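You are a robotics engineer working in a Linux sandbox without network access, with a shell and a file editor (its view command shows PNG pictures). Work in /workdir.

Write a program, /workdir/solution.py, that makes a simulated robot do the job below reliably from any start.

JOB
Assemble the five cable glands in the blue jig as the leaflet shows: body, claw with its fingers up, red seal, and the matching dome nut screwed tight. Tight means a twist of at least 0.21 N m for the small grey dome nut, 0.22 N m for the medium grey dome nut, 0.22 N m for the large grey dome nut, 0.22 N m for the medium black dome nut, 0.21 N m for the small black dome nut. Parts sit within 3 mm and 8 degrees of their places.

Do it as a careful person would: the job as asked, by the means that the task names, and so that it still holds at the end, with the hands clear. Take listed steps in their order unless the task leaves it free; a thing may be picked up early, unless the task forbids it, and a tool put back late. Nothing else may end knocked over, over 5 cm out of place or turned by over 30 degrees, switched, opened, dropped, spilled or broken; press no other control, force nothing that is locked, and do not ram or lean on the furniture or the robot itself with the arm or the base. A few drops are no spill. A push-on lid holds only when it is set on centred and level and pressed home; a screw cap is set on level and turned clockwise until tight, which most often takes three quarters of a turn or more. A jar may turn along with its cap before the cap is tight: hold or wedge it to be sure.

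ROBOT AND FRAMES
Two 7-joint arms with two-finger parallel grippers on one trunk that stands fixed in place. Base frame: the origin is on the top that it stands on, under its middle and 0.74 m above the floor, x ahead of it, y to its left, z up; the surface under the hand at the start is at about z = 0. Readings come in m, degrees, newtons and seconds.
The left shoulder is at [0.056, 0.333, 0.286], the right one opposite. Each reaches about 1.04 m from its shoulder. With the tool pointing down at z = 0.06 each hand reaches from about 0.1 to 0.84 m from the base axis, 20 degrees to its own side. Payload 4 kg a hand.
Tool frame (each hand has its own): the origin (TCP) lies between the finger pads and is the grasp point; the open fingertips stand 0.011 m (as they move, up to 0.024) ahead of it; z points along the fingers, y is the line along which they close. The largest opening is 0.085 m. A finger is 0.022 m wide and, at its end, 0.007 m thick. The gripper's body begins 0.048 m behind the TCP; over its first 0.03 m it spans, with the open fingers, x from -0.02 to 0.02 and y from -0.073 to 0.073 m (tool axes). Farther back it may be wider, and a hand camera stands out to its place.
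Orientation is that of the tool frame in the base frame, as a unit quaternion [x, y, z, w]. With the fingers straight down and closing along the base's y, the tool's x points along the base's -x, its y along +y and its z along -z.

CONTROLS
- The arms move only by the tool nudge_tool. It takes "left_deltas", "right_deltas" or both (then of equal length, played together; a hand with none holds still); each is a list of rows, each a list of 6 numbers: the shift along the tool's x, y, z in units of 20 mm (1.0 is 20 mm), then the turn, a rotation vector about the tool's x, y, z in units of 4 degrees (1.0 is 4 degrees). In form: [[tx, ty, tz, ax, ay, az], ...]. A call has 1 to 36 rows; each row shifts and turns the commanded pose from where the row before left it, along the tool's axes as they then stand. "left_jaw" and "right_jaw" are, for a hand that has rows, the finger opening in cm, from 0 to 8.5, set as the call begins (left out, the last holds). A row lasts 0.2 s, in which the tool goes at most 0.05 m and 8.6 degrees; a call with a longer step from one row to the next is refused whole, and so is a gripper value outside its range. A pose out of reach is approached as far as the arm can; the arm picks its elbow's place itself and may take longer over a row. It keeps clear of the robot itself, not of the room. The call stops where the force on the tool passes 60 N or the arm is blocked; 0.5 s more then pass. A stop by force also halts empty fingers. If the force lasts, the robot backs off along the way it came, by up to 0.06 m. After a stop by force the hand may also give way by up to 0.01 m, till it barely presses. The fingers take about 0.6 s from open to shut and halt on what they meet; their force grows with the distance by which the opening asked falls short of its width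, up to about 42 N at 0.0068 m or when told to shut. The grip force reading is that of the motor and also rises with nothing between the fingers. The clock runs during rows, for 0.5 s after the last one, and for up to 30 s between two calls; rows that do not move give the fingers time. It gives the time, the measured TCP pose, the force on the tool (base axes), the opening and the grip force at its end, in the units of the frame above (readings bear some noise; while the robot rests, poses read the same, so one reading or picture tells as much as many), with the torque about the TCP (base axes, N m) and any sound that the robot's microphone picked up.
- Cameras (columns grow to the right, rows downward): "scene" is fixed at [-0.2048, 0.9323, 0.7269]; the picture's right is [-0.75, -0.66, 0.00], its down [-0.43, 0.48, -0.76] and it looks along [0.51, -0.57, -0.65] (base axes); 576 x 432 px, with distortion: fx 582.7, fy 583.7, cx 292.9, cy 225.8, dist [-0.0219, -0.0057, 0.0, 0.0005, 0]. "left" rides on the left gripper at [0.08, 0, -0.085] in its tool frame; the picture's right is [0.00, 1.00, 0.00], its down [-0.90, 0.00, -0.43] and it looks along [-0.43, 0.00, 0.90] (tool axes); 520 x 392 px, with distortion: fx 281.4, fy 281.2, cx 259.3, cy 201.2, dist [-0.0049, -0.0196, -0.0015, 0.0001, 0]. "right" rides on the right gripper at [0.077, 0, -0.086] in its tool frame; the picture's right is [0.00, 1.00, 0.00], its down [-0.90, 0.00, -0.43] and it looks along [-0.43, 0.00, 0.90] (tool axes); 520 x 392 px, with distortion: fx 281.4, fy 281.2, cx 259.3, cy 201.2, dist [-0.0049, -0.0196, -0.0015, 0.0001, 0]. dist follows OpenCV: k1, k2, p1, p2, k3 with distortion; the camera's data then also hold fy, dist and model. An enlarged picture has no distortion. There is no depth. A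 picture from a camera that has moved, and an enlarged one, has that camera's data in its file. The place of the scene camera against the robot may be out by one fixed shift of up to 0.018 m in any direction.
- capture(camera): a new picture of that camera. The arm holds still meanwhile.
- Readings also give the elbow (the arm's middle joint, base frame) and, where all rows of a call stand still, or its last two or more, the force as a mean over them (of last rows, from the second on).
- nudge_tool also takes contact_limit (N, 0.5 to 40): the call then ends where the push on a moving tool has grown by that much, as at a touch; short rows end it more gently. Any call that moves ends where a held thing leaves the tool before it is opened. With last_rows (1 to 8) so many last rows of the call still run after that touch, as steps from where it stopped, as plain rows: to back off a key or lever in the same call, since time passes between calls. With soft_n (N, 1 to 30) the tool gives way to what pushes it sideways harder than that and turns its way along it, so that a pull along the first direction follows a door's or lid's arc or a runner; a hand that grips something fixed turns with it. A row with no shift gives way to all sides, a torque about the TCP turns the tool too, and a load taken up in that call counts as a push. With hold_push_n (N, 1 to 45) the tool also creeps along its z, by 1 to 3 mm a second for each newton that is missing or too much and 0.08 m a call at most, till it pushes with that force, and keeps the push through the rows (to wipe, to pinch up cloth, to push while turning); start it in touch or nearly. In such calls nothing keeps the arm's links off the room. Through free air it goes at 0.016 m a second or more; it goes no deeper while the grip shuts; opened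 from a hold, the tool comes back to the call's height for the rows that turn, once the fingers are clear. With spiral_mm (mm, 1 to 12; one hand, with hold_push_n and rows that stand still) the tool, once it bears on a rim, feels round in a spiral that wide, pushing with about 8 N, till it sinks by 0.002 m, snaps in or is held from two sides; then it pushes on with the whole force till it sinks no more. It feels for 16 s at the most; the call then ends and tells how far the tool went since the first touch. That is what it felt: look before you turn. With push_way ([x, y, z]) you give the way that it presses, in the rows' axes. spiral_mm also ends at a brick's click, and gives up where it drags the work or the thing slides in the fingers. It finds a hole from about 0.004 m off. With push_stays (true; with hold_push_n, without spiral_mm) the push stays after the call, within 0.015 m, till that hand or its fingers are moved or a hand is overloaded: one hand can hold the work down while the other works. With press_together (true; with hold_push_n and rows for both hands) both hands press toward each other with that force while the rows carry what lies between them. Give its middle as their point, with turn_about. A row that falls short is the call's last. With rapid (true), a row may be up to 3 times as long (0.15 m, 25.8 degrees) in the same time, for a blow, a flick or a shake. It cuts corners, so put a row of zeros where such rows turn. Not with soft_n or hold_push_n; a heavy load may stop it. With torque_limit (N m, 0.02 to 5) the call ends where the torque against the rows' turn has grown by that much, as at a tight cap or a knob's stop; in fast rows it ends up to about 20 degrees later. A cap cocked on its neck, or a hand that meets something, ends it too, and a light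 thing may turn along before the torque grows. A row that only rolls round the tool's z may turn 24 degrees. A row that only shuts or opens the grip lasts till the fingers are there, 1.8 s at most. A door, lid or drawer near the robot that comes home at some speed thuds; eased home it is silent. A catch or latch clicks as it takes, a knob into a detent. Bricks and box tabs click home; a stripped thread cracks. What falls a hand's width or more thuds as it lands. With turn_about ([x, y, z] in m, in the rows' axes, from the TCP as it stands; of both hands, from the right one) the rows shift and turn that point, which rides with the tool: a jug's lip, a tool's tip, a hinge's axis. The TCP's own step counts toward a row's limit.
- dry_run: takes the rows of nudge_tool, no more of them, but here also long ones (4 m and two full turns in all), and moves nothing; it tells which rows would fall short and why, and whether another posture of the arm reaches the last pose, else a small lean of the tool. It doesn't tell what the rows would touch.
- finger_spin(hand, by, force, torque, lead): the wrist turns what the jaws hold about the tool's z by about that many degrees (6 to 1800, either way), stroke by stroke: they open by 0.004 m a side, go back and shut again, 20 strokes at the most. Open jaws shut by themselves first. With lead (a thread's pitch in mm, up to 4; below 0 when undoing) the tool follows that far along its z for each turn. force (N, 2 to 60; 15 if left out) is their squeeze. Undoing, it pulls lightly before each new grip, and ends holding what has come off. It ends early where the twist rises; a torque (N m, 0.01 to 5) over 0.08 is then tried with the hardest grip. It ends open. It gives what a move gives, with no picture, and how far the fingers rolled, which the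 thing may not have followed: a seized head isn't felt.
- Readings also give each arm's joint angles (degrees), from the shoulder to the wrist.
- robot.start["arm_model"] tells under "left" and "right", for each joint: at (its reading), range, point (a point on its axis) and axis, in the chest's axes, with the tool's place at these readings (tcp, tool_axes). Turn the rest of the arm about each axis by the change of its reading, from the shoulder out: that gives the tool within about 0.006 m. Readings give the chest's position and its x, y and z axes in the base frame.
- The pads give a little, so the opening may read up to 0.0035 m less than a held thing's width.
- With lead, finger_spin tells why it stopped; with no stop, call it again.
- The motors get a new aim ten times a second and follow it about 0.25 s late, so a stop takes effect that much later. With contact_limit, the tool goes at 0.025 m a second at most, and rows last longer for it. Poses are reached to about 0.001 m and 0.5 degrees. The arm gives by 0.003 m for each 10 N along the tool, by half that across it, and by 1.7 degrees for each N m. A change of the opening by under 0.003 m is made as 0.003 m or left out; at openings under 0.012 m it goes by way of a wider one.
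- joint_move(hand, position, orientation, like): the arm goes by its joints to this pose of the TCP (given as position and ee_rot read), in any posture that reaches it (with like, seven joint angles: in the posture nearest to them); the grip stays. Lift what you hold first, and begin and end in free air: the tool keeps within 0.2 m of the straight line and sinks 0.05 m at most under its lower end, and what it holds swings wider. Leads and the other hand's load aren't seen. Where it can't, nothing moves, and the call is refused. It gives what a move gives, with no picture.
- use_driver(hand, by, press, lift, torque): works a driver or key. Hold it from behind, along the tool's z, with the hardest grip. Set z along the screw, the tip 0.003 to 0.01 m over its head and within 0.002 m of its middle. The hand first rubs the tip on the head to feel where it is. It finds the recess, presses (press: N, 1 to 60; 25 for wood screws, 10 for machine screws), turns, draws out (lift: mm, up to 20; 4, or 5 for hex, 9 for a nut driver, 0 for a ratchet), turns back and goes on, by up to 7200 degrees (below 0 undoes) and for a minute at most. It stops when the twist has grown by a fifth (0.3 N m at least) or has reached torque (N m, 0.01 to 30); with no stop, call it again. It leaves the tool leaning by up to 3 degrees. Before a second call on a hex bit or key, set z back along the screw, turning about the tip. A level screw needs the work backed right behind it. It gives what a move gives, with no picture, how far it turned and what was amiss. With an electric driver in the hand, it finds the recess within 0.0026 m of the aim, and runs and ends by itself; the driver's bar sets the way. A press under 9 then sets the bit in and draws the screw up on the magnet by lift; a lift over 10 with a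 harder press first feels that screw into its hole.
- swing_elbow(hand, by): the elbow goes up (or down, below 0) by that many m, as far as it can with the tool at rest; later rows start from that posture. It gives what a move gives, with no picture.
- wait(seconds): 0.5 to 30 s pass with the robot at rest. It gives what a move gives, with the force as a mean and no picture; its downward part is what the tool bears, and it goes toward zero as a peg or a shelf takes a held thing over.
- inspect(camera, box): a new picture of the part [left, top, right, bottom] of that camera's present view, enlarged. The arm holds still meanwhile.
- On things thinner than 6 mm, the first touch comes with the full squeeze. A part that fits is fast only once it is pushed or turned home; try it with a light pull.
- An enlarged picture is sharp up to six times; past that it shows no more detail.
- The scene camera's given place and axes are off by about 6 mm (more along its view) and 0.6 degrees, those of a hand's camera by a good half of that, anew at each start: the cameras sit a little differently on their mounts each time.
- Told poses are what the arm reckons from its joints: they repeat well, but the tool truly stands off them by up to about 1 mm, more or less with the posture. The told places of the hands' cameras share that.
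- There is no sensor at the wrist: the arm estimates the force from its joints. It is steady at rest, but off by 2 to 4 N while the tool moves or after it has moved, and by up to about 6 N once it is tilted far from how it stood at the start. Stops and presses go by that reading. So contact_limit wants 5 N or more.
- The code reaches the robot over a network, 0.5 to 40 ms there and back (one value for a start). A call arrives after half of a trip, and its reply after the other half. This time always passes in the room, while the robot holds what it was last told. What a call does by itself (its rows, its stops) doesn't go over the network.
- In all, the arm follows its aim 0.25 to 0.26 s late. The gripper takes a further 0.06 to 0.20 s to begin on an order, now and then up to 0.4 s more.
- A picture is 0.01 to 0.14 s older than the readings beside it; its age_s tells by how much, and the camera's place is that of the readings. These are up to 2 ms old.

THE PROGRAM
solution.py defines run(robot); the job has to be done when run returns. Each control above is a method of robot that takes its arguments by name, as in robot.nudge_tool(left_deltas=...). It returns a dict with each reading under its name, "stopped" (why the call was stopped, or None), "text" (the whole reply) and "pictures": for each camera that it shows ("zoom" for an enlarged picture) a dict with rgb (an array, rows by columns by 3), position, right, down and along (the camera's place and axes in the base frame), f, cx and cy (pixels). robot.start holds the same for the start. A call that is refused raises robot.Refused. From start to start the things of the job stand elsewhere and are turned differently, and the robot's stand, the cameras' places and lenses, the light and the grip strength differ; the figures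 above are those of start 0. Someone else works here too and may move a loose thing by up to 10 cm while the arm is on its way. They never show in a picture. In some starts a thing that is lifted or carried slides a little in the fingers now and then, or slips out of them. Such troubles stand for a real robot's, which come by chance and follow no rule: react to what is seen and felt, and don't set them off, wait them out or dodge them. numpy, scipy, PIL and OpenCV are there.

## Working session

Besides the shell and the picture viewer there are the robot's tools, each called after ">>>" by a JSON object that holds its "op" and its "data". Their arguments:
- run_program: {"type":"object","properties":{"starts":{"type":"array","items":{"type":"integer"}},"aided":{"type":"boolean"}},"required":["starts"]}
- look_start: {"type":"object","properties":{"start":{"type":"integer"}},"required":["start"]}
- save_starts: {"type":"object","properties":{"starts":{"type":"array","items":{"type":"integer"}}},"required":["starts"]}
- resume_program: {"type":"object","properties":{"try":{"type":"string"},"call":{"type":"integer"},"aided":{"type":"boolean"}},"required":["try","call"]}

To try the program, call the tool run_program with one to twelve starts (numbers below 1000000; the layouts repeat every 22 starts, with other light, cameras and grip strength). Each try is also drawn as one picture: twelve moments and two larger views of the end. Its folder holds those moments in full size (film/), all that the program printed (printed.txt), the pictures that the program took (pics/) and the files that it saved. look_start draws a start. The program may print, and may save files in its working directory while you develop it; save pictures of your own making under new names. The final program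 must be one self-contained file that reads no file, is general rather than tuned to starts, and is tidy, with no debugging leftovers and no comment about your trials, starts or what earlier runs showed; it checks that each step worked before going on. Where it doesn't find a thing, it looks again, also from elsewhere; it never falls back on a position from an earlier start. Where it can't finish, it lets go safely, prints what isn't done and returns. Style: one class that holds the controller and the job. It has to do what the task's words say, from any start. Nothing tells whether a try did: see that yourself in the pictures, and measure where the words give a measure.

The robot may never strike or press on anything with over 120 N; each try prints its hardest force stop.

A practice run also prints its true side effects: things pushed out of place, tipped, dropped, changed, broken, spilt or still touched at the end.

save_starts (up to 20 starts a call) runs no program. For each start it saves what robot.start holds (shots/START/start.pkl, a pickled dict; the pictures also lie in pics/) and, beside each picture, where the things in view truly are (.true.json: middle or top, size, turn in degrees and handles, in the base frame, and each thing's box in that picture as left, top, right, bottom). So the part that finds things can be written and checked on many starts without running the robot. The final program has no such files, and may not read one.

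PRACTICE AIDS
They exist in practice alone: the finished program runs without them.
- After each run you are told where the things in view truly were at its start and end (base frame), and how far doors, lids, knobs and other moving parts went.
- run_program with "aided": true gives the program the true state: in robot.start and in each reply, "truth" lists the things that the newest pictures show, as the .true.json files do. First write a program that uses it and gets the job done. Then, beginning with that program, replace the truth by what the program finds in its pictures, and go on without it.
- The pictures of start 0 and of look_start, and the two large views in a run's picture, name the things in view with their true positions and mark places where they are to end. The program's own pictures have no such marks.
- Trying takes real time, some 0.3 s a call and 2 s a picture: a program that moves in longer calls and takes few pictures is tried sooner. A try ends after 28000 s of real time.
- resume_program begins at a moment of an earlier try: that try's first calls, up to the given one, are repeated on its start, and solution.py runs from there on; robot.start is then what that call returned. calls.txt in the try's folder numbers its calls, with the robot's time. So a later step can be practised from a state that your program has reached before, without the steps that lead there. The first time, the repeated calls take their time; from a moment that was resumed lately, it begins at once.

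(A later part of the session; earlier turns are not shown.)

```bash
cd /workdir; cat src/d_arm.py; cat src/e_job.py
```

```text
# ---------------------------------------------------------------- the arm

def facing(yaw, lean=0.0):
    """Tool orientation: fingers down, camera side toward yaw, fingers leaning toward that side by lean."""
    return yawed(yaw) @ np.diag([1.0, -1.0, -1.0]) @ spin([0, np.radians(lean), 0])


def bearing_of(point):
    return np.degrees(np.arctan2(point[..., 1] - SHOULDER[1], point[..., 0] - SHOULDER[0]))


def fingertip(opening):
    """How far the fingertips stand ahead of the TCP at an opening."""
    return np.sqrt(0.0575 ** 2 - (0.037 - (OPEN - opening) / 2) ** 2) - 0.033


def joints_for(positions, turns):
    """Elbow-up joint angles for tool poses, and a cost that grows toward the arm's limits (infinite beyond)."""
    wrist = positions - HAND * turns[:, :, 2] - SHOULDER
    span, out = np.linalg.norm(wrist, axis=1), np.hypot(wrist[:, 0], wrist[:, 1])
    bend = np.pi - np.arccos(np.clip((UPPER_ARM ** 2 + FOREARM ** 2 - span ** 2) / (2 * UPPER_ARM * FOREARM), -1, 1))
    pitch = np.arctan2(out, wrist[:, 2]) - np.arctan2(FOREARM * np.sin(bend), UPPER_ARM + FOREARM * np.cos(bend))
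    heading = np.arctan2(wrist[:, 1], wrist[:, 0])
    local = Rotation.from_euler("ZY", np.c_[heading, pitch + bend]).as_matrix().transpose(0, 2, 1) @ turns
    joints = np.degrees(np.c_[-heading, pitch, 0 * pitch, bend, np.arctan2(local[:, 1, 2], local[:, 0, 2]),
                              np.arccos(np.clip(local[:, 2, 2], -1, 1)), np.arctan2(-local[:, 2, 1], local[:, 2, 0])])
    spare = np.c_[160 - abs(joints[:, 0]), joints[:, 1] + 30, (143.8 - joints[:, 3]) * 5, joints[:, 3] - 20,
                  115 - abs(joints[:, 4]), (joints[:, 5] - 6) * 2, 112 - joints[:, 5], 166 - abs(joints[:, 6])]
    cost = (np.maximum(1 - spare / 20, 0) ** 2).sum(1)
    return joints, np.where((spare.min(1) > 0) & (out > 0.08), cost, np.inf)


def pose_for(joints):
    shoulder = Rotation.from_euler("ZYZ", joints[:, :3] * [-1, 1, 1], degrees=True)
    elbow = shoulder * Rotation.from_euler("Y", joints[:, 3:4], degrees=True)
    tool = elbow * Rotation.from_euler("ZYZ", joints[:, 4:] - [0, 0, 180], degrees=True)
    return SHOULDER + UPPER_ARM * shoulder.apply(UP) + FOREARM * elbow.apply(UP) + HAND * tool.apply(UP), tool.as_matrix()


def hand_hull(opening):
    """Spheres (x, y, z, radius) in the tool frame that outline the fingers, the palm, the camera and the wrist."""
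    tip, half = fingertip(opening), opening / 2
    hull = [(x, side * (half + out), tip - back, 0) for side in (1, -1) for x in np.linspace(-0.011, 0.011, 5)
            for back, out in ((0, 0), (0, 0.0075), (0.011, 0), (0.011, 0.008), (0.016, 0.0135), (0.026, 0.0195))]
    hull += [(x, side * y, z, 0.008) for side in (1, -1) for x in (-0.01, 0.01)
             for y, z in ((half + 0.018, tip - 0.039), (half + 0.025, tip - 0.051), (0.06, -0.06), (0.066, -0.078))]
    hull += [(0, y, -0.068, 0.021) for y in (-0.03, 0, 0.03)]
    hull += [(0, 0, z, 0.046) for z in (-0.11, -0.15, -0.25, -0.31)]
    hull += [(0.082, 0, -0.1, 0.03), (0.05, 0, -0.11, 0.03), (0, 0, -0.195, 0.075)]
    return np.array(hull)


def box_gap(points, low, high):
    """Distance from points to a box, negative inside."""
    beyond = np.maximum(low - points, points - high)
    return np.linalg.norm(np.maximum(beyond, 0), axis=-1) + np.minimum(beyond.max(-1), 0)


def column_gap(points, centre, radius, top):
    beyond = np.stack([np.linalg.norm(points[..., :2] - centre[:2], axis=-1) - radius, points[..., 2] - top], -1)
    return np.linalg.norm(np.maximum(beyond, 0), axis=-1) + np.minimum(beyond.max(-1), 0)


def robot_gap(points):
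    """Distance from points to the arm's own base and to the post between the arms."""
    pole = np.stack([points[..., 0] + 0.35 * np.maximum(points[..., 2] - 0.1, 0), points[..., 1]], -1)
    return np.minimum.reduce([
        column_gap(points, SHOULDER, 0.047, 0.33), np.linalg.norm(points - SHOULDER, axis=-1) - 0.075,
        box_gap(points, SHOULDER - [0.048, 0.035, 1], SHOULDER + [0, 0.035, -0.13]),
        column_gap(points, np.zeros(2), 0.053, 0.1), np.linalg.norm(pole, axis=-1) - 0.025,
        box_gap(points, np.array([-0.125, -0.029, 0.086]), np.array([0.073, 0.029, 0.109]))])


def between(start, end, step=0.03, degrees=7.0):
    """Poses from start (not included) to end on a straight line, in rows that the arm accepts."""
    twist = Rotation.from_matrix(start[1].T @ end[1]).as_rotvec()
    count = int(max(np.linalg.norm(end[0] - start[0]) / step, np.degrees(np.linalg.norm(twist)) / degrees) + 0.999)
    return [(start[0] + (end[0] - start[0]) * share, start[1] @ spin(twist * share))
            for share in np.arange(1, count + 1) / max(count, 1)]


def arc(start, end, pace):
    """Poses from start to end round the arm's base; with a pace over 1 the reach changes later than the heading."""
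    ends, tilts = [], []
    for position, turn in (start, end):
        wrist = position - HAND * turn[:, 2]
        heading, yaw = bearing_of(wrist), yaw_of(turn)
        ends.append([heading, wrap(yaw - heading), np.linalg.norm((wrist - SHOULDER)[:2]), wrist[2]])
        tilts.append(yawed(-yaw) @ turn)
    ends, twist = np.array(ends), Rotation.from_matrix(tilts[0].T @ tilts[1]).as_rotvec()

    def pose_at(share):
        eased = share ** pace if pace >= 1 else 1 - (1 - share) ** (1 / pace)
        heading, yaw, reach, height = ends[0] + (ends[1] - ends[0]) * [share, share, eased, share]
        turn = yawed(heading + yaw) @ tilts[0] @ spin(twist * share)
        return SHOULDER * [1, 1, 0] + yawed(heading)[:, 0] * reach + height * UP + HAND * turn[:, 2], turn

    shares = np.linspace(0, 1, 41)
    fine = [pose_at(share) for share in shares]
    rows = np.cumsum([0] + [max(np.linalg.norm(b[0] - a[0]) / 0.03, np.linalg.norm(b[1] - a[1]) / 0.17, 1e-6)
                            for a, b in zip(fine, fine[1:])])
    return [pose_at(share) for share in np.interp(np.linspace(0, rows[-1], int(rows[-1]) + 2)[1:], rows, shares)]


def yaw_of(turn):
    return np.degrees(np.arctan2(turn[0, 1], -turn[1, 1]))


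def grip_width(part):
    return 2 * (NECK[part.size] if part.kind == "body" else girth(part))


def grasp_of(part, yaw, lean):
    """An upright part's foot and rotation in the tool frame when it is gripped with the tool at yaw and lean."""
    turn, slope = facing(yaw, lean), abs(np.sin(np.radians(lean)))
    corner = max(0.0, 0.011 - 0.0025 / max(slope, 0.01))
    height = TIP[part.kind] + (0.011 - corner) * slope
    touch = np.array([-np.sign(lean) * corner, 0, fingertip(grip_width(part))])
    return touch - turn.T @ UP * height, turn.T @ part.turn


def loose_grasp(part, yaw, lean, height, depth):
    """Grasp and gripped width for a part in any attitude, with the fingertips depth beyond a point of its axis."""
    axes = facing(yaw, lean).T @ part.turn
    points = (skin(part.kind, part.size) - height * UP) @ axes.T
    covered_width = 2 * np.abs(points[(abs(points[:, 0]) < 0.011) & (points[:, 2] < depth), 1]).max(initial=0)
    width = min(covered_width, 2 * girth(part))
    return ((fingertip(width) - depth) * UP - height * axes[:, 2], axes), width


def upright_lean(grasp):
    """The lean of the tool at which a part, held in a grasp, is upright."""
    return np.degrees(np.arctan2(grasp[1][0, 2], -grasp[1][2, 2]))


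def tool_pose(grasp, centre, turn):
    """The tool pose that puts a part, held in a grasp, at centre with rotation turn."""
    tool = turn @ grasp[1].T
    return centre - tool @ grasp[0], tool


def way_back(turn):
    """The step back along the tool's axis that gains one unit of height."""
    return turn[..., 2] / turn[..., 2:, 2]


def stacked(poses):
    return tuple(np.array(column) for column in zip(*poses))


# ---------------------------------------------------------------- the job

class GlandAssembler:
    def __init__(self, robot):
        self.robot = robot
        self.state = robot.wait(seconds=0.5)
        self.aim = self.pose()
        self.opening = self.state["left_grip_width"]
        self.camera_error = np.zeros(6)
        self.first_picture = robot.capture(camera="left")["pictures"]["left"]
        self.mount = self.mounted_camera(self.aim)
        self.home = self.aim
        self.jig = None
        self.pockets, self.parts, self.boards, self.clutter = [], [], [], []
        self.held, self.strays = None, []

    # ---- moving

    def pose(self):
        return np.array(self.state["left_position"]), Rotation.from_quat(self.state["left_ee_rot"]).as_matrix()

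    def follow(self, poses, opening=None, **options):
        """Takes the tool through the poses. Returns why it stopped short, or None."""
        poses = poses or [self.aim]
        if opening is not None:
            self.opening = opening
            options["left_jaw"] = float(np.clip(opening, 0, OPEN)) * 100
        for first in range(0, len(poses), 36):
            path = [self.aim] + poses[first:first + 36]
            rows = [np.r_[a[1].T @ (b[0] - a[0]) / 0.02, Rotation.from_matrix(a[1].T @ b[1]).as_rotvec(degrees=True) / 4]
                    for a, b in zip(path, path[1:])]
            self.state = self.robot.nudge_tool(left_deltas=np.round(rows, 6).tolist(), **options)
            trouble = self.state["stopped"] or next((key for key in self.state if "out of reach" in key), None)
            if trouble:
                self.aim = self.reached(path)
                return trouble
            self.aim = path[-1]
        return None

    def reached(self, path):
        """The commanded pose after a stop: the point of the path nearest to the tool, else the tool's own pose."""
        position, turn = self.pose()
        fine = path[:1] + [pose for a, b in zip(path, path[1:]) for pose in between(a, b, 0.0003, 0.5)]
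        miss = [np.linalg.norm(p - position) + 0.05 * np.linalg.norm(r - turn) for p, r in fine]
        return fine[int(np.argmin(miss))] if min(miss) < 0.002 else (position, turn)

    def move(self, position, turn=None, step=0.03, **options):
        return self.follow(between(self.aim, (position, self.aim[1] if turn is None else turn), step), **options)

    def grip(self, opening):
        return self.follow([], opening)

    def clearance(self, positions, turns, hull, skip=(), table=True):
        """The least distance between the hull, at each of the poses, and everything known to stand about."""
        points = positions[:, None] + np.einsum("nij,kj->nki", turns, hull[:, :3])
        gaps = np.minimum(self.fixture_gap(points), points[..., 2] + 0.004 if table else np.inf)
        things = without(self.things(), *self.pockets, *skip)
        columns = [(part.centre, girth(part) * (1.1 if part.kind in HEXAGONAL else 1), part.centre[2] + HEIGHT[part.kind])
                   for part in things]
        columns += [(pocket.centre, ACROSS_FLATS[pocket.size] * 0.55 + 0.005, RIM) for pocket in self.pockets]
        low, high = points.min((0, 1)) - 0.12, points.max((0, 1)) + 0.12
        for centre, radius, top in columns + self.clutter:
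            if (centre[:2] > low[:2]).all() and (centre[:2] < high[:2]).all() and top > low[2]:
                gaps = np.minimum(gaps, column_gap(points, centre, radius, top))
        return (gaps - hull[:, 3]).min(1)

    def hull(self):
        """The outline of the hand as it is, with the part that it holds."""
        hull = hand_hull(max(self.opening, self.state["left_grip_width"]))
        if self.held is None:
            return hull
        points = self.held.grasp[0] + skin(self.held.kind, self.held.size)[::4] @ self.held.grasp[1].T
        return np.vstack([hull, np.c_[points, np.zeros(len(points))]])

    def things(self):
        return self.parts + self.pockets + [part for pocket in self.pockets for part in pocket.stack]

    def fixture_gap(self, points):
        gaps = robot_gap(points)
        if self.jig:
            local = (points - self.jig.centre) @ self.jig.turn
            gaps = np.minimum(gaps, box_gap(local, np.array([-0.047, -0.205, -1]), np.array([0.037, 0.205, 0.005])))
            for low, high in self.boards:
                face = (low[0] - local[..., 0]) * np.sin(BOARD_SLOPE) + local[..., 2] * np.cos(BOARD_SLOPE)
                gaps = np.minimum(gaps, np.maximum(face, box_gap(local, low, high)))
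        return gaps

    def fly(self, position, turn):
        """Takes the hand through free air to a pose, over a higher way where the direct one is not clear."""
        hull = self.hull()
        share = np.linspace(0, 1, 25)[:, None]
        for rise in (0, 0.03, 0.06, 0.1, 0.15, 0.22):
            level = min(self.aim[0][2], position[2]) + rise
            stops = np.array([self.aim[0], position])
            stops[:, 2] = np.maximum(stops[:, 2], level)
            joints = joints_for(stops, np.array([self.aim[1], turn]))[0]
            start = joints[0] if rise else np.array(self.state["left_joint angles"])
            ends = self.clearance(stops, np.array([self.aim[1], turn]), hull).min()
            if self.clearance(*pose_for(start + (joints[1] - start) * share), hull).min() > min(0.015, ends - 0.004):
                break
        if rise:
            self.move(stops[0], step=0.04)
        self.state = self.robot.joint_move(hand="left", position=stops[1].tolist(), like=joints[1].tolist(),
                                           orientation=Rotation.from_matrix(turn).as_quat().tolist())
        self.aim = self.pose() if self.state["stopped"] else (stops[1], turn)
        return self.state["stopped"] or (self.move(position, step=0.04) if stops[1, 2] > position[2] else None)

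    # ---- looking

    def mounted_camera(self, pose):
        """The hand camera in the tool frame, from the first picture and the tool's pose at that time."""
        camera = make_camera(self.first_picture, self.camera_error)
        camera.eye, camera.axes = pose[1].T @ (camera.eye - pose[0]), camera.axes @ pose[1]
        return camera

    def picture(self, point=None, half_width=0.05):
        """A picture of the hand camera: the whole view, or enlarged around a point."""
        if point is None:
            return make_view(self.robot.capture(camera="left")["pictures"]["left"], self.camera_error)
        position, turn = self.pose()
        local = turn.T @ (point - position)
        full = np.array(np.shape(self.first_picture["rgb"])[1::-1]) / 2
        depth = max((local - self.mount.eye) @ self.mount.axes[2], 0.05)
        half = full * np.clip(self.mount.focus[0] * half_width / depth / full[0], 1 / 6, 1)
        middle = np.clip(project(self.mount, local), half, 2 * full - half)
        box = np.rint(np.r_[middle - half, middle + half]).astype(int).tolist()
        return make_view(self.robot.inspect(camera="left", box=box)["pictures"]["zoom"], self.camera_error)

    def face(self, point, distance, yaw=None, slant=10.0):
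        """Points the camera at a point from about above, with a free line of sight. Returns whether it could."""
        yaws, leans = np.array(list(product(np.arange(0, 360, 15), np.arange(-40, 31, 10)))).T
        turns = np.array([facing(a, b) for a, b in zip(yaws, leans)])
        sights = turns @ unit(self.mount.axes[2] - 0.25 * self.mount.axes[1])
        for span in distance * np.array([1, 1.4, 1.9]):
            positions = point - span * sights - turns @ self.mount.eye
            joints, cost = joints_for(positions, turns)
            cost += (np.degrees(np.arccos(-sights[:, 2])) - slant) ** 2 / 200
            cost += np.abs(joints - self.state["left_joint angles"]).max(1) / 100
            cost += abs(joints[:, 6]) / 200 if yaw is None else abs(wrap(yaws - yaw)) / 15
            cost[self.clearance(positions, turns, hand_hull(OPEN)) < 0.025] = np.inf
            rays = point - sights[:, None] * np.linspace(0.04, span, 12)[:, None]
            cost += 100 * np.maximum(0.03 - self.fixture_gap(rays).min(1), 0)
            for i in np.argsort(cost)[:4]:
                with suppress(self.robot.Refused):
                    if np.isfinite(cost[i]) and not self.fly(positions[i], turns[i]):
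                        return True
        return False

    def park_right_arm(self):
        self.state = self.robot.joint_move(hand="right", position=[0.37, -0.33, 0.35], like=[0, 0, 0, 95, 0, 85, 90],
                                           orientation=Rotation.from_matrix(facing(90)).as_quat().tolist())

    def find_jig(self):
        for x, y in ((0.28, 0.4), (0.28, 0.2), (0.28, 0.6), (0.42, 0.4), (0.15, 0.65), (0.3, 0.0)):
            if self.face(np.array([x, y, 0]), 0.5, yaw=0):
                self.jig = find_plate(self.picture())
                if self.jig:
                    self.pockets = [SimpleNamespace(kind="pocket", size=size, black=black, stack=[], tight=False,
                                                    in_doubt=False, tries=0, turn=self.jig.turn @ yawed(30),
                                                    centre=self.jig.centre + self.jig.turn[:, 1] * offset)
                                    for size, black, offset in POCKETS]
                    return True
        return False

    def sight_pockets(self, indices, reach):
        """Camera data, pocket index, pixel of the rim's middle and rotation for each pocket that shows well."""
        sightings = []
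        for i in indices:
            pocket = self.pockets[i]
            view = self.picture(pocket.centre + RIM * UP, 0.06 + reach)
            ray = unit(view.eye - pocket.centre - RIM * UP)
            centre, turn, _ = fit([view], outline_of(pocket), pocket.centre, pocket.turn,
                                  [shift((1, 0, 0), reach), shift((0, 1, 0), reach), shift(ray, 0.008)])
            centre, turn, score = fit([view], outline_of(pocket), centre, turn, [
                shift((1, 0, 0), 0.001), shift((0, 1, 0), 0.001), shift(ray, 0.004), swing(UP, 2)])
            if score > 0.4:
                sightings.append((view.picture, i, project(view, centre + RIM * UP)))
        return sightings

    def calibrate(self):
        """Finds the pockets, and how the camera truly sits on the hand, from views at several turns of the wrist."""
        sightings = self.sight_pockets((0, 2, 4), 0.015)
        self.adjust(sightings)
        for middle, offset in ((1, -100), (1, 0), (3, 0), (3, 100), (2, 100)):
            point = self.pockets[middle].centre + RIM * UP
            if self.face(point, 0.2, yaw=bearing_of(point) + offset, slant=20):
                sightings += self.sight_pockets((middle - 1, middle, middle + 1), 0.012)
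                miss = self.adjust(sightings)
        return miss

    def adjust(self, sightings):
        """Fits the camera's error and the pockets' places to the sightings. Returns the median miss in m."""
        offsets = np.array([offset for _, _, offset in POCKETS])[:, None]

        def misses(x):
            centres = np.c_[x[6:16].reshape(5, 2), np.full(5, RIM)]
            row = centres[:, :2] - x[16:18] - offsets * [-np.sin(x[18]), np.cos(x[18])]
            seen = []
            for picture, i, pixel in sightings:
                camera = make_camera(picture, x[:6])
                span = np.linalg.norm(centres[i] - camera.eye)
                seen.append((project(camera, centres[i]) - pixel) / camera.focus * 0.2 / 0.0004 * min(span / 0.2, 1))
            return np.r_[np.concatenate(seen), x[:3] / 0.006, x[3:6] / 0.012, row.ravel() / 0.001]

        start = np.r_[self.camera_error, np.concatenate([pocket.centre[:2] for pocket in self.pockets]),
                      self.jig.centre[:2], np.arctan2(self.jig.turn[1, 0], self.jig.turn[0, 0])]
        x = least_squares(misses, least_squares(misses, start, x_scale=1e-3, loss="soft_l1").x, x_scale=1e-3, loss="cauchy").x
        self.camera_error = x[:6]
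        self.mount = self.mounted_camera(self.home)
        self.jig.centre, self.jig.turn = np.r_[x[16:18], 0], spin(UP * x[18])
        for pocket, place in zip(self.pockets, x[6:16].reshape(5, 2)):
            pocket.centre, pocket.turn = np.r_[place, 0], self.jig.turn @ yawed(30)
        self.note("adjust", x[:3] * 1000, np.degrees(x[3:6]), x[16:18], np.degrees(x[18]))
        return np.median(np.abs(misses(x)[:-16])) * 0.0004
```

```bash
cd /workdir; sed -n 1,300p src/f_job.py
```

```text
    # ---- finding the loose parts

    def notice(self, view):
        """Enters the upright loose parts that a picture shows among the known parts, and returns them."""
        found = []
        for part in find_parts(view):
            top = part.centre + HEIGHT[part.kind] * UP
            sight = top + unit(view.eye - top) * np.linspace(0, 0.25, 26)[:, None]
            over_jig = (abs((sight[:4] - self.jig.centre) @ self.jig.turn) < [0.03, 0.2, 1]).all(1).any()
            if over_jig or self.fixture_gap(sight).min() < 0 or self.in_clutter(part):
                continue
            rivals = [other for other in self.parts if overlap(part, other)]
            if all(part.evidence > other.evidence - 0.03 for other in rivals):
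                self.parts = without(self.parts, *rivals) + [part]
                found.append(part)
        return found

    def in_clutter(self, part):
        return any(np.linalg.norm(part.centre[:2] - centre) < radius - 0.02 for centre, radius, _ in self.clutter)

    def lookouts(self, turn=0):
        """Points round the jig whose surroundings together cover the work place; turn varies them."""
        points = []
        for row, ys in zip((0.19, 0, -0.21), ((0.21, -0.02, -0.26), (-0.26, -0.02, 0.21), (0.21, -0.02, -0.26))):
            for y in ys:
                point = self.jig.centre + self.jig.turn @ (np.array([row, y, 0]) + 0.05 * np.sign(turn) * yawed(turn)[0])
                outward = (point - SHOULDER) * [1, 1, 0]
                points.append(point + unit(outward) * max(0.12 - np.linalg.norm(outward), 0))
        return points

    def survey(self, turn=0):
        """Looks over the whole work place for parts, boards and other things; turn varies the points of view."""
        views = []
        for point in self.lookouts(turn):
            if self.face(point, 0.4, yaw=bearing_of(point) + wrap(turn, 180)):
                self.notice(self.picture(point, 0.19))
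                if not turn:
                    views.append(self.picture())
        if views:
            self.boards, self.clutter = find_furniture(views, self.jig, self.parts)
            self.parts = [part for part in self.parts if not self.in_clutter(part)
                          and self.fixture_gap(part.centre[None] + HEIGHT[part.kind] * UP)[0] > 0]
        self.note("survey", " ".join(f"{p.kind}{p.size}{'b' * p.black}({p.centre[0]:.3f},{p.centre[1]:.3f}):{p.score:.2f}" for p in sorted(self.parts, key=lambda p: (p.kind, p.size))))
        self.note("furniture", np.array(self.boards), [(c.round(3), round(r, 3)) for c, r, _ in self.clutter])

    def search_around(self, point):
        for turn in (-50, 50):
            if self.face(point * [1, 1, 0], 0.36, yaw=bearing_of(point) + turn):
                self.notice(self.picture(point * [1, 1, 0], 0.18))

    def locate(self, wanted):
        """An upright loose part like the wanted one, freshly seen from close by, or None."""
        def suits(part):
            return (part.kind, part.size, part.black) == (wanted.kind, wanted.size, wanted.black)

        for turn in (None, 70, 200):
            if turn:
                self.survey(turn)
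            for _ in range(6):
                likely = max(filter(suits, self.parts), key=lambda part: part.score, default=None)
                if likely is None:
                    break
                near = self.face(likely.centre + 0.01 * UP, 0.21, slant=5)
                self.parts, wanted.centre = without(self.parts, likely), likely.centre
                view = self.picture(likely.centre, 0.1) if near else None
                seen = self.notice(view) if near else []
                self.note("look", wanted.kind, wanted.size, likely.centre[:2], " ".join(f"{p.kind}{p.size}{'b' * p.black}:{p.score:.2f}" for p in seen), near and "slant %.0f" % np.degrees(np.arccos(unit(view.eye - likely.centre)[2])))
                part = next(filter(suits, seen), None)
                if part is None:
                    self.search_around(likely.centre)
                elif np.linalg.norm(part.centre - likely.centre) < 0.02 and self.refine(part, view, 0.002) > 0.45:
                    return part
        return None

    def screened(self, view, things):
        """The view, with a test of which points the fingers or the things hide in it."""
        position, turn = self.pose()
        width = self.state["left_grip_width"]

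        def hidden(points):
            local, eye = (points - position) @ turn, (view.eye - position) @ turn
            rays = local[:, None] + (eye - local)[:, None] * np.linspace(0.01, 0.8, 40)[:, None]
            gone = ((abs(rays[..., 0]) < 0.012) & (abs(rays[..., 1]) > width / 2 + 0.0005)
                    & (rays[..., 2] < fingertip(width) + 0.001) & (rays[..., 2] > -0.1)).any(1)
            for thing in things:
                if len(points) and np.linalg.norm(points[0] - thing.centre) < 0.1:
                    gone |= covered(shape(thing.kind, thing.size), (points - thing.centre) @ thing.turn,
                                    (view.eye - thing.centre) @ thing.turn)
            return gone

        view.hidden = hidden
        return view

    def view_of(self, thing, others=()):
        """An enlarged picture of a thing that the others may partly hide."""
        view = self.picture(thing.centre + 0.015 * thing.turn[:, 2], 1.35 * (girth(thing) + 0.016))
        return self.screened(view, without(others, thing))

    def refine(self, thing, view, reach):
        """Corrects the place of an upright thing by a picture. Returns how well it shows."""
        centre, turn, score = fit([view], outline_of(thing), thing.centre, thing.turn, level_freedoms(thing, reach))
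        self.note("  refine", thing.kind, "%.2f" % score, (centre - thing.centre)[:2] * 1000)
        if score > 0.45:
            thing.centre, thing.turn = centre, turn
        return score

    def unexplained_view(self, point, half_width):
        """An enlarged picture in which the edges of all that is known to stand about are blanked."""
        view = self.screened(self.picture(point, half_width), self.things())
        height, width = view.rgb.shape[:2]
        known = np.zeros((height, width), np.uint8)
        for thing in self.things():
            points = thing.centre + contour(thing.kind, thing.size, thing.turn.T @ (view.eye - thing.centre))[0] @ thing.turn.T
            radius = round(0.001 * view.focus[0] / np.linalg.norm(view.eye - thing.centre))
            for pixel in np.rint(project(view, points)).clip(-99, 999).astype(int).tolist():
                cv2.circle(known, pixel, radius, 1, -1)
        table = on_plane(view, np.dstack(np.mgrid[:height:4, :width:4][::-1]).reshape(-1, 2), 0.015)
        sights = table[:, None] + unit(view.eye - table)[:, None] * np.linspace(0, 0.25, 8)[:, None]
        blocked = (self.fixture_gap(sights).min(1) < 0).reshape(-1, len(range(0, width, 4)))
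        view.unexplained = np.float32(1) - (known | cv2.resize(blocked.astype(np.uint8), (width, height)))
        view.edges = view.edges * view.unexplained[..., None]
        return view

    def examine(self, part, point):
        """Looks round a point for a part in any attitude, and enters its pose. Returns whether it is there."""
        if not self.face(point * [1, 1, 0], 0.34):
            return False
        wide = self.unexplained_view(point * [1, 1, 0], 0.17)
        poses = []
        for height in (0.014, 0.045):
            poses += distinct(likely_poses(wide, part, point * [1, 1, 0] + height * UP, 256, 0.00125), part, 8)
        poses = sorted((fit_freely([wide], part, *pose, wide.eye) for pose in poses), key=lambda pose: -pose[2])
        self.note("examine", part.kind, part.size, point, [(p[0].round(3).tolist(), round(tilt_of(p[1])), round(p[2], 2)) for p in poses[:3]])
        self.dump("examine", wide, part)
        for _ in range(3):
            if not poses or poses[0][2] < 0.35:
                break
            here = [pose for pose in poses if np.linalg.norm((pose[0] - poses[0][0])[:2]) < 0.04]
            poses = without(poses, *here)
            if self.pin_down(part, wide, here):
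                return True
        return False

    def pin_down(self, part, wide, poses):
        """Settles a part's pose by two close pictures, from poses that a wide one suggests. Returns whether it shows."""
        views = [wide]
        for slant, turn in ((8, 0), (30, 120)):
            point = poses[0][0] + HEIGHT[part.kind] / 2 * poses[0][1][:, 2]
            point = wide.eye + (point - wide.eye) * (wide.eye[2] - np.clip(point[2], 0.008, 0.06)) / (wide.eye - point)[2]
            if not self.face(point, 0.2, yaw=yaw_of(self.aim[1]) + turn if turn else None, slant=slant):
                return False
            view = self.unexplained_view(point, 0.07)
            views.append(view)
            seeds = [(*pose[:2], views[-2].eye) for pose in distinct(poses, part, 3)]
            seeds += [(*pose, view.eye) for pose in distinct(likely_poses(view, part, point, 128, 0.0008), part, 5)]
            poses = sorted((fit_freely(views, part, *seed) for seed in seeds), key=lambda pose: -pose[2])
            self.note("  close", [(p[0].round(3).tolist(), round(tilt_of(p[1])), round(p[2], 2)) for p in distinct(poses, part, 3)])
            self.dump("close", view, part)
        centre, turn, score = max(poses[0], fit_freely(views, part, *flipped(part, *poses[0][:2]), view.eye), key=lambda pose: pose[2])
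        if part.kind == "claw":
            rings = (RING[part.size] - 0.0015, HEIGHT["claw"]), (RING[part.size], HEIGHT["claw"] - 0.003)
            centre, turn = max((centre, turn), flipped(part, centre, turn),
                               key=lambda pose: sum(finger_gaps(view, part.size, *pose, rings) for view in views))
        self.note("  pinned", centre, "tilt %.0f" % tilt_of(turn), "%.2f" % score, "low %.1f" % (1000 * (centre + skin(part.kind, part.size) @ turn.T)[:, 2].min()))
        if score > 0.45:
            part.centre, part.turn, part.score, part.evidence = centre, turn, score, 0.0
        return score > 0.45

    # ---- planning grasps

    def strain(self, poses, opening, skip=(), rises=(0, 0.02, HOVER), slanting=False):
        """How awkward each tool pose is, with the upright or slanting way down to it; infinite where it can't be had."""
        positions, turns = stacked(poses)
        ways = way_back(turns) if slanting else UP
        joints, cost = joints_for(positions, turns)
        cost = np.maximum(cost, joints_for(positions + rises[-1] * ways, turns)[1])
        hull = hand_hull(opening)
        for rise in rises:
            free = np.isfinite(cost)
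            if free.any():
                gap = self.clearance((positions + rise * ways)[free], turns[free], hull, skip)
                cost[free] += np.where(gap > 0.0015, np.maximum(1 - gap / 0.008, 0) ** 2 * 2, np.inf)
        return cost + abs(joints[:, 6]) / 300

    def plan_seat(self, part, grasp, pocket):
        """Cost and rotation of the best way to put a part, held in a grasp, in its place in a pocket."""
        turns = [pocket.turn @ yawed(angle) for angle in range(0, 360, 60 if part.kind == "body" else 15)]
        foot = pocket.centre + (SEAT[part.kind] + DROP[part.kind]) * UP
        cost = self.strain([tool_pose(grasp, foot, turn) for turn in turns], grip_width(part) + 0.01, [part] + pocket.stack)
        return cost.min(), turns[int(cost.argmin())]

    def plan_grasp(self, part, pocket=None):
        """The best way to take an upright part, and whether that also serves to fit it in the pocket; or None."""
        flat = np.degrees(np.arctan2(part.turn[1, 0], part.turn[0, 0])) + 90
        yaws = flat + np.arange(0, 360, 60 if part.kind == "nut" else 10)
        width, options = grip_width(part), []
        for lean in (0, 12, -12, 20, -20, -26, -30, 30, -33, -36, -40, 40, -46, -55, 55):
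            if options and min(option.cost for option in options) < (lean / 20) ** 2:
                break
            grasps = [grasp_of(part, yaw, lean) for yaw in yaws]
            poses = [tool_pose(grasp, part.centre, part.turn) for grasp in grasps]
            for gap, penalty in ((0.014, 0), (0.01, 0.4), (0.006, 1.5)):
                cost = self.strain(poses, width + gap, [part], slanting=True) + penalty + (lean / 20) ** 2
                for i in np.argsort(cost)[:3]:
                    if np.isfinite(cost[i]):
                        onward = self.plan_seat(part, grasps[i], pocket)[0] if pocket and abs(lean) <= 20 else np.inf
                        options.append(SimpleNamespace(cost=cost[i] + min(onward, 8), grasp=grasps[i], width=width,
                                                       opening=width + gap, direct=onward < 8))
        best = min(options, key=lambda option: option.cost, default=None)
        self.note("  plan", best and ("%.2f" % best.cost, round(best.opening - width, 3), best.direct, round(upright_lean(best.grasp))))
        return best

    def plan_rescue(self, part):
        """The best way to take a part in any attitude so that it can be turned toward upright, or None."""
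        axis = part.turn[:, 2]
        yaws = np.degrees(np.arctan2(axis[1], axis[0])) + np.array([0, 180])
        if abs(axis[2]) > 0.85:
            flat = np.degrees(np.arctan2(part.turn[1, 0], part.turn[0, 0])) + 90
            yaws = flat + np.arange(0, 360, 60 if part.kind in HEXAGONAL else 20)
        options = []
        for height, depth in product((0.0135, 0.005, 0.024), (0.006, 0.003, 0.001)):
            for yaw, lean in product(yaws, range(-60, 61, 10) if height < HEIGHT[part.kind] - 0.002 else ()):
                grasp, width = loose_grasp(part, yaw, lean, height, depth)
                pose = tool_pose(grasp, part.centre, part.turn)
                remaining = abs(upright_lean(grasp)) - 90 * (axis[2] < -0.7)
                cost = (max(remaining - 60, 0) / 5 + (lean / 40) ** 2 + 5 * abs(grasp[1][1, 2])
                        + 400 * (0.006 - depth) + (height != 0.0135))
                if width > 0.008 and (pose[0] + hand_hull(width)[:, :3] @ pose[1].T)[:, 2].min() > 0.0015:
                    options.append(SimpleNamespace(cost=cost, grasp=grasp, width=width, pose=pose))
        best = None
        for gap, penalty in ((0.014, 0), (0.007, 1.5)) if options else ():
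            opening = 2 * girth(part) * (1.155 if part.kind in HEXAGONAL and abs(axis[2]) <= 0.85 else 1) + gap
            cost = self.strain([option.pose for option in options], opening, slanting=True)
            cost += [option.cost + penalty for option in options]
            if cost.min() < (best.cost if best else np.inf):
                option = options[int(cost.argmin())]
                best = SimpleNamespace(cost=cost.min(), grasp=option.grasp, width=option.width, opening=opening)
        self.note("  rescue", best and ("%.2f" % best.cost, round(best.width, 4), round(best.opening, 3), round(upright_lean(best.grasp)), best.grasp[0].round(3).tolist()))
        return best

    def plan_rest(self, part):
        """Tool pose that puts the held part on a free spot of the table: upright if it can be, else on its side."""
        xs, ys = np.meshgrid(np.arange(-0.22, 0.2, 0.03), np.arange(-0.3, 0.25, 0.03))
        spots = self.jig.centre + np.c_[xs.ravel(), ys.ravel(), 0 * xs.ravel()] @ self.jig.turn.T
        room = self.clearance(spots + 0.004 * UP, np.tile(np.eye(3), (len(spots), 1, 1)), np.zeros((1, 4)), table=False)
        reach = np.linalg.norm((spots - SHOULDER)[:, :2], axis=1)
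        effort = 3 * np.linalg.norm(spots - self.aim[0], axis=1) + 60 * np.maximum(0.06 - room, 0) + 20 * np.maximum(0.28 - reach, 0)
        choice = [i for i in np.argsort(effort)[:40] if room[i] > girth(part) + 0.008]
        points = part.grasp[0] + skin(part.kind, part.size) @ part.grasp[1].T
        middle = part.grasp[0] + HEIGHT[part.kind] / 2 * part.grasp[1][:, 2]
        for tilt in (0, 8, -8, 15, -15, 90, -90, 78, -78, 102, -102, 180, 165, -165):
            lean = wrap(upright_lean(part.grasp) + tilt)
            if abs(lean) > 75 or not choice:
                continue
            down = -facing(0, lean)[2]
            height = max((points @ down).max(), (hand_hull(part.width)[:, :3] @ down).max() + 0.002)
            turns = [facing(yaw, lean) for yaw in range(0, 360, 20)]
            poses = [(spots[i] - turn @ middle * [1, 1, 0] + height * UP, turn) for i in choice for turn in turns]
            cost = self.strain(poses, part.width + 0.01) + np.repeat(effort[choice], len(turns))
            if np.isfinite(cost.min()):
                self.note("  set down", poses[int(cost.argmin())][0], "tilt", tilt, "lean %.0f" % lean, "%.1f" % cost.min())
                return poses[int(cost.argmin())]
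        return None

    # ---- picking and placing

    def lower(self, position, slow):
        """Goes down to a position, the last stretch slowly and watching for a touch. Returns the height left."""
        if self.aim[0][2] > position[2] + slow + 0.002:
            if self.move(position + slow * UP):
                return self.aim[0][2] - position[2]
        self.move(position, step=0.004, contact_limit=TOUCH)
        self.note("  lower", "left %.1f" % ((self.pose()[0][2] - position[2]) * 1000), (self.pose()[0] - position)[:2] * 1000, self.state["left_contact_force"], self.state["stopped"])
        return self.pose()[0][2] - position[2] if self.state["stopped"] else 0.0

    def rise(self, height=HOVER):
        return self.move(self.aim[0] + height * UP, step=0.02)

    def pick(self, part, plan):
        """Grips a part if it is still where it was seen. Returns whether it is held."""
        position, turn = tool_pose(plan.grasp, part.centre, part.turn)
        hover = position + HOVER * way_back(turn)
        if self.fly(hover, turn):
            return False
        self.grip(plan.opening)
        if any(part is other for other in self.parts):
            view = self.view_of(part, self.things())
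            centre, _, score = fit([view], outline_of(part), part.centre, part.turn, level_freedoms(part, 0.005))
            self.note("  hover", "%.2f" % score, (centre - part.centre) @ turn[:, :2] * 1000)
            if score < 0.4 or np.linalg.norm(centre - part.centre) > 0.0022 + 0.003 * np.hypot(*turn[:2, 2]):
                self.mislay(part)
                return False
        held = self.lower(position, HOVER) < 0.002 and self.take_hold(part, plan.width)
        if not held:
            self.grip(plan.opening)
        if self.move(hover, step=0.02) and held and self.track() is None or not held:
            self.mislay(part)
        return self.held is part

    def take_hold(self, part, width):
```

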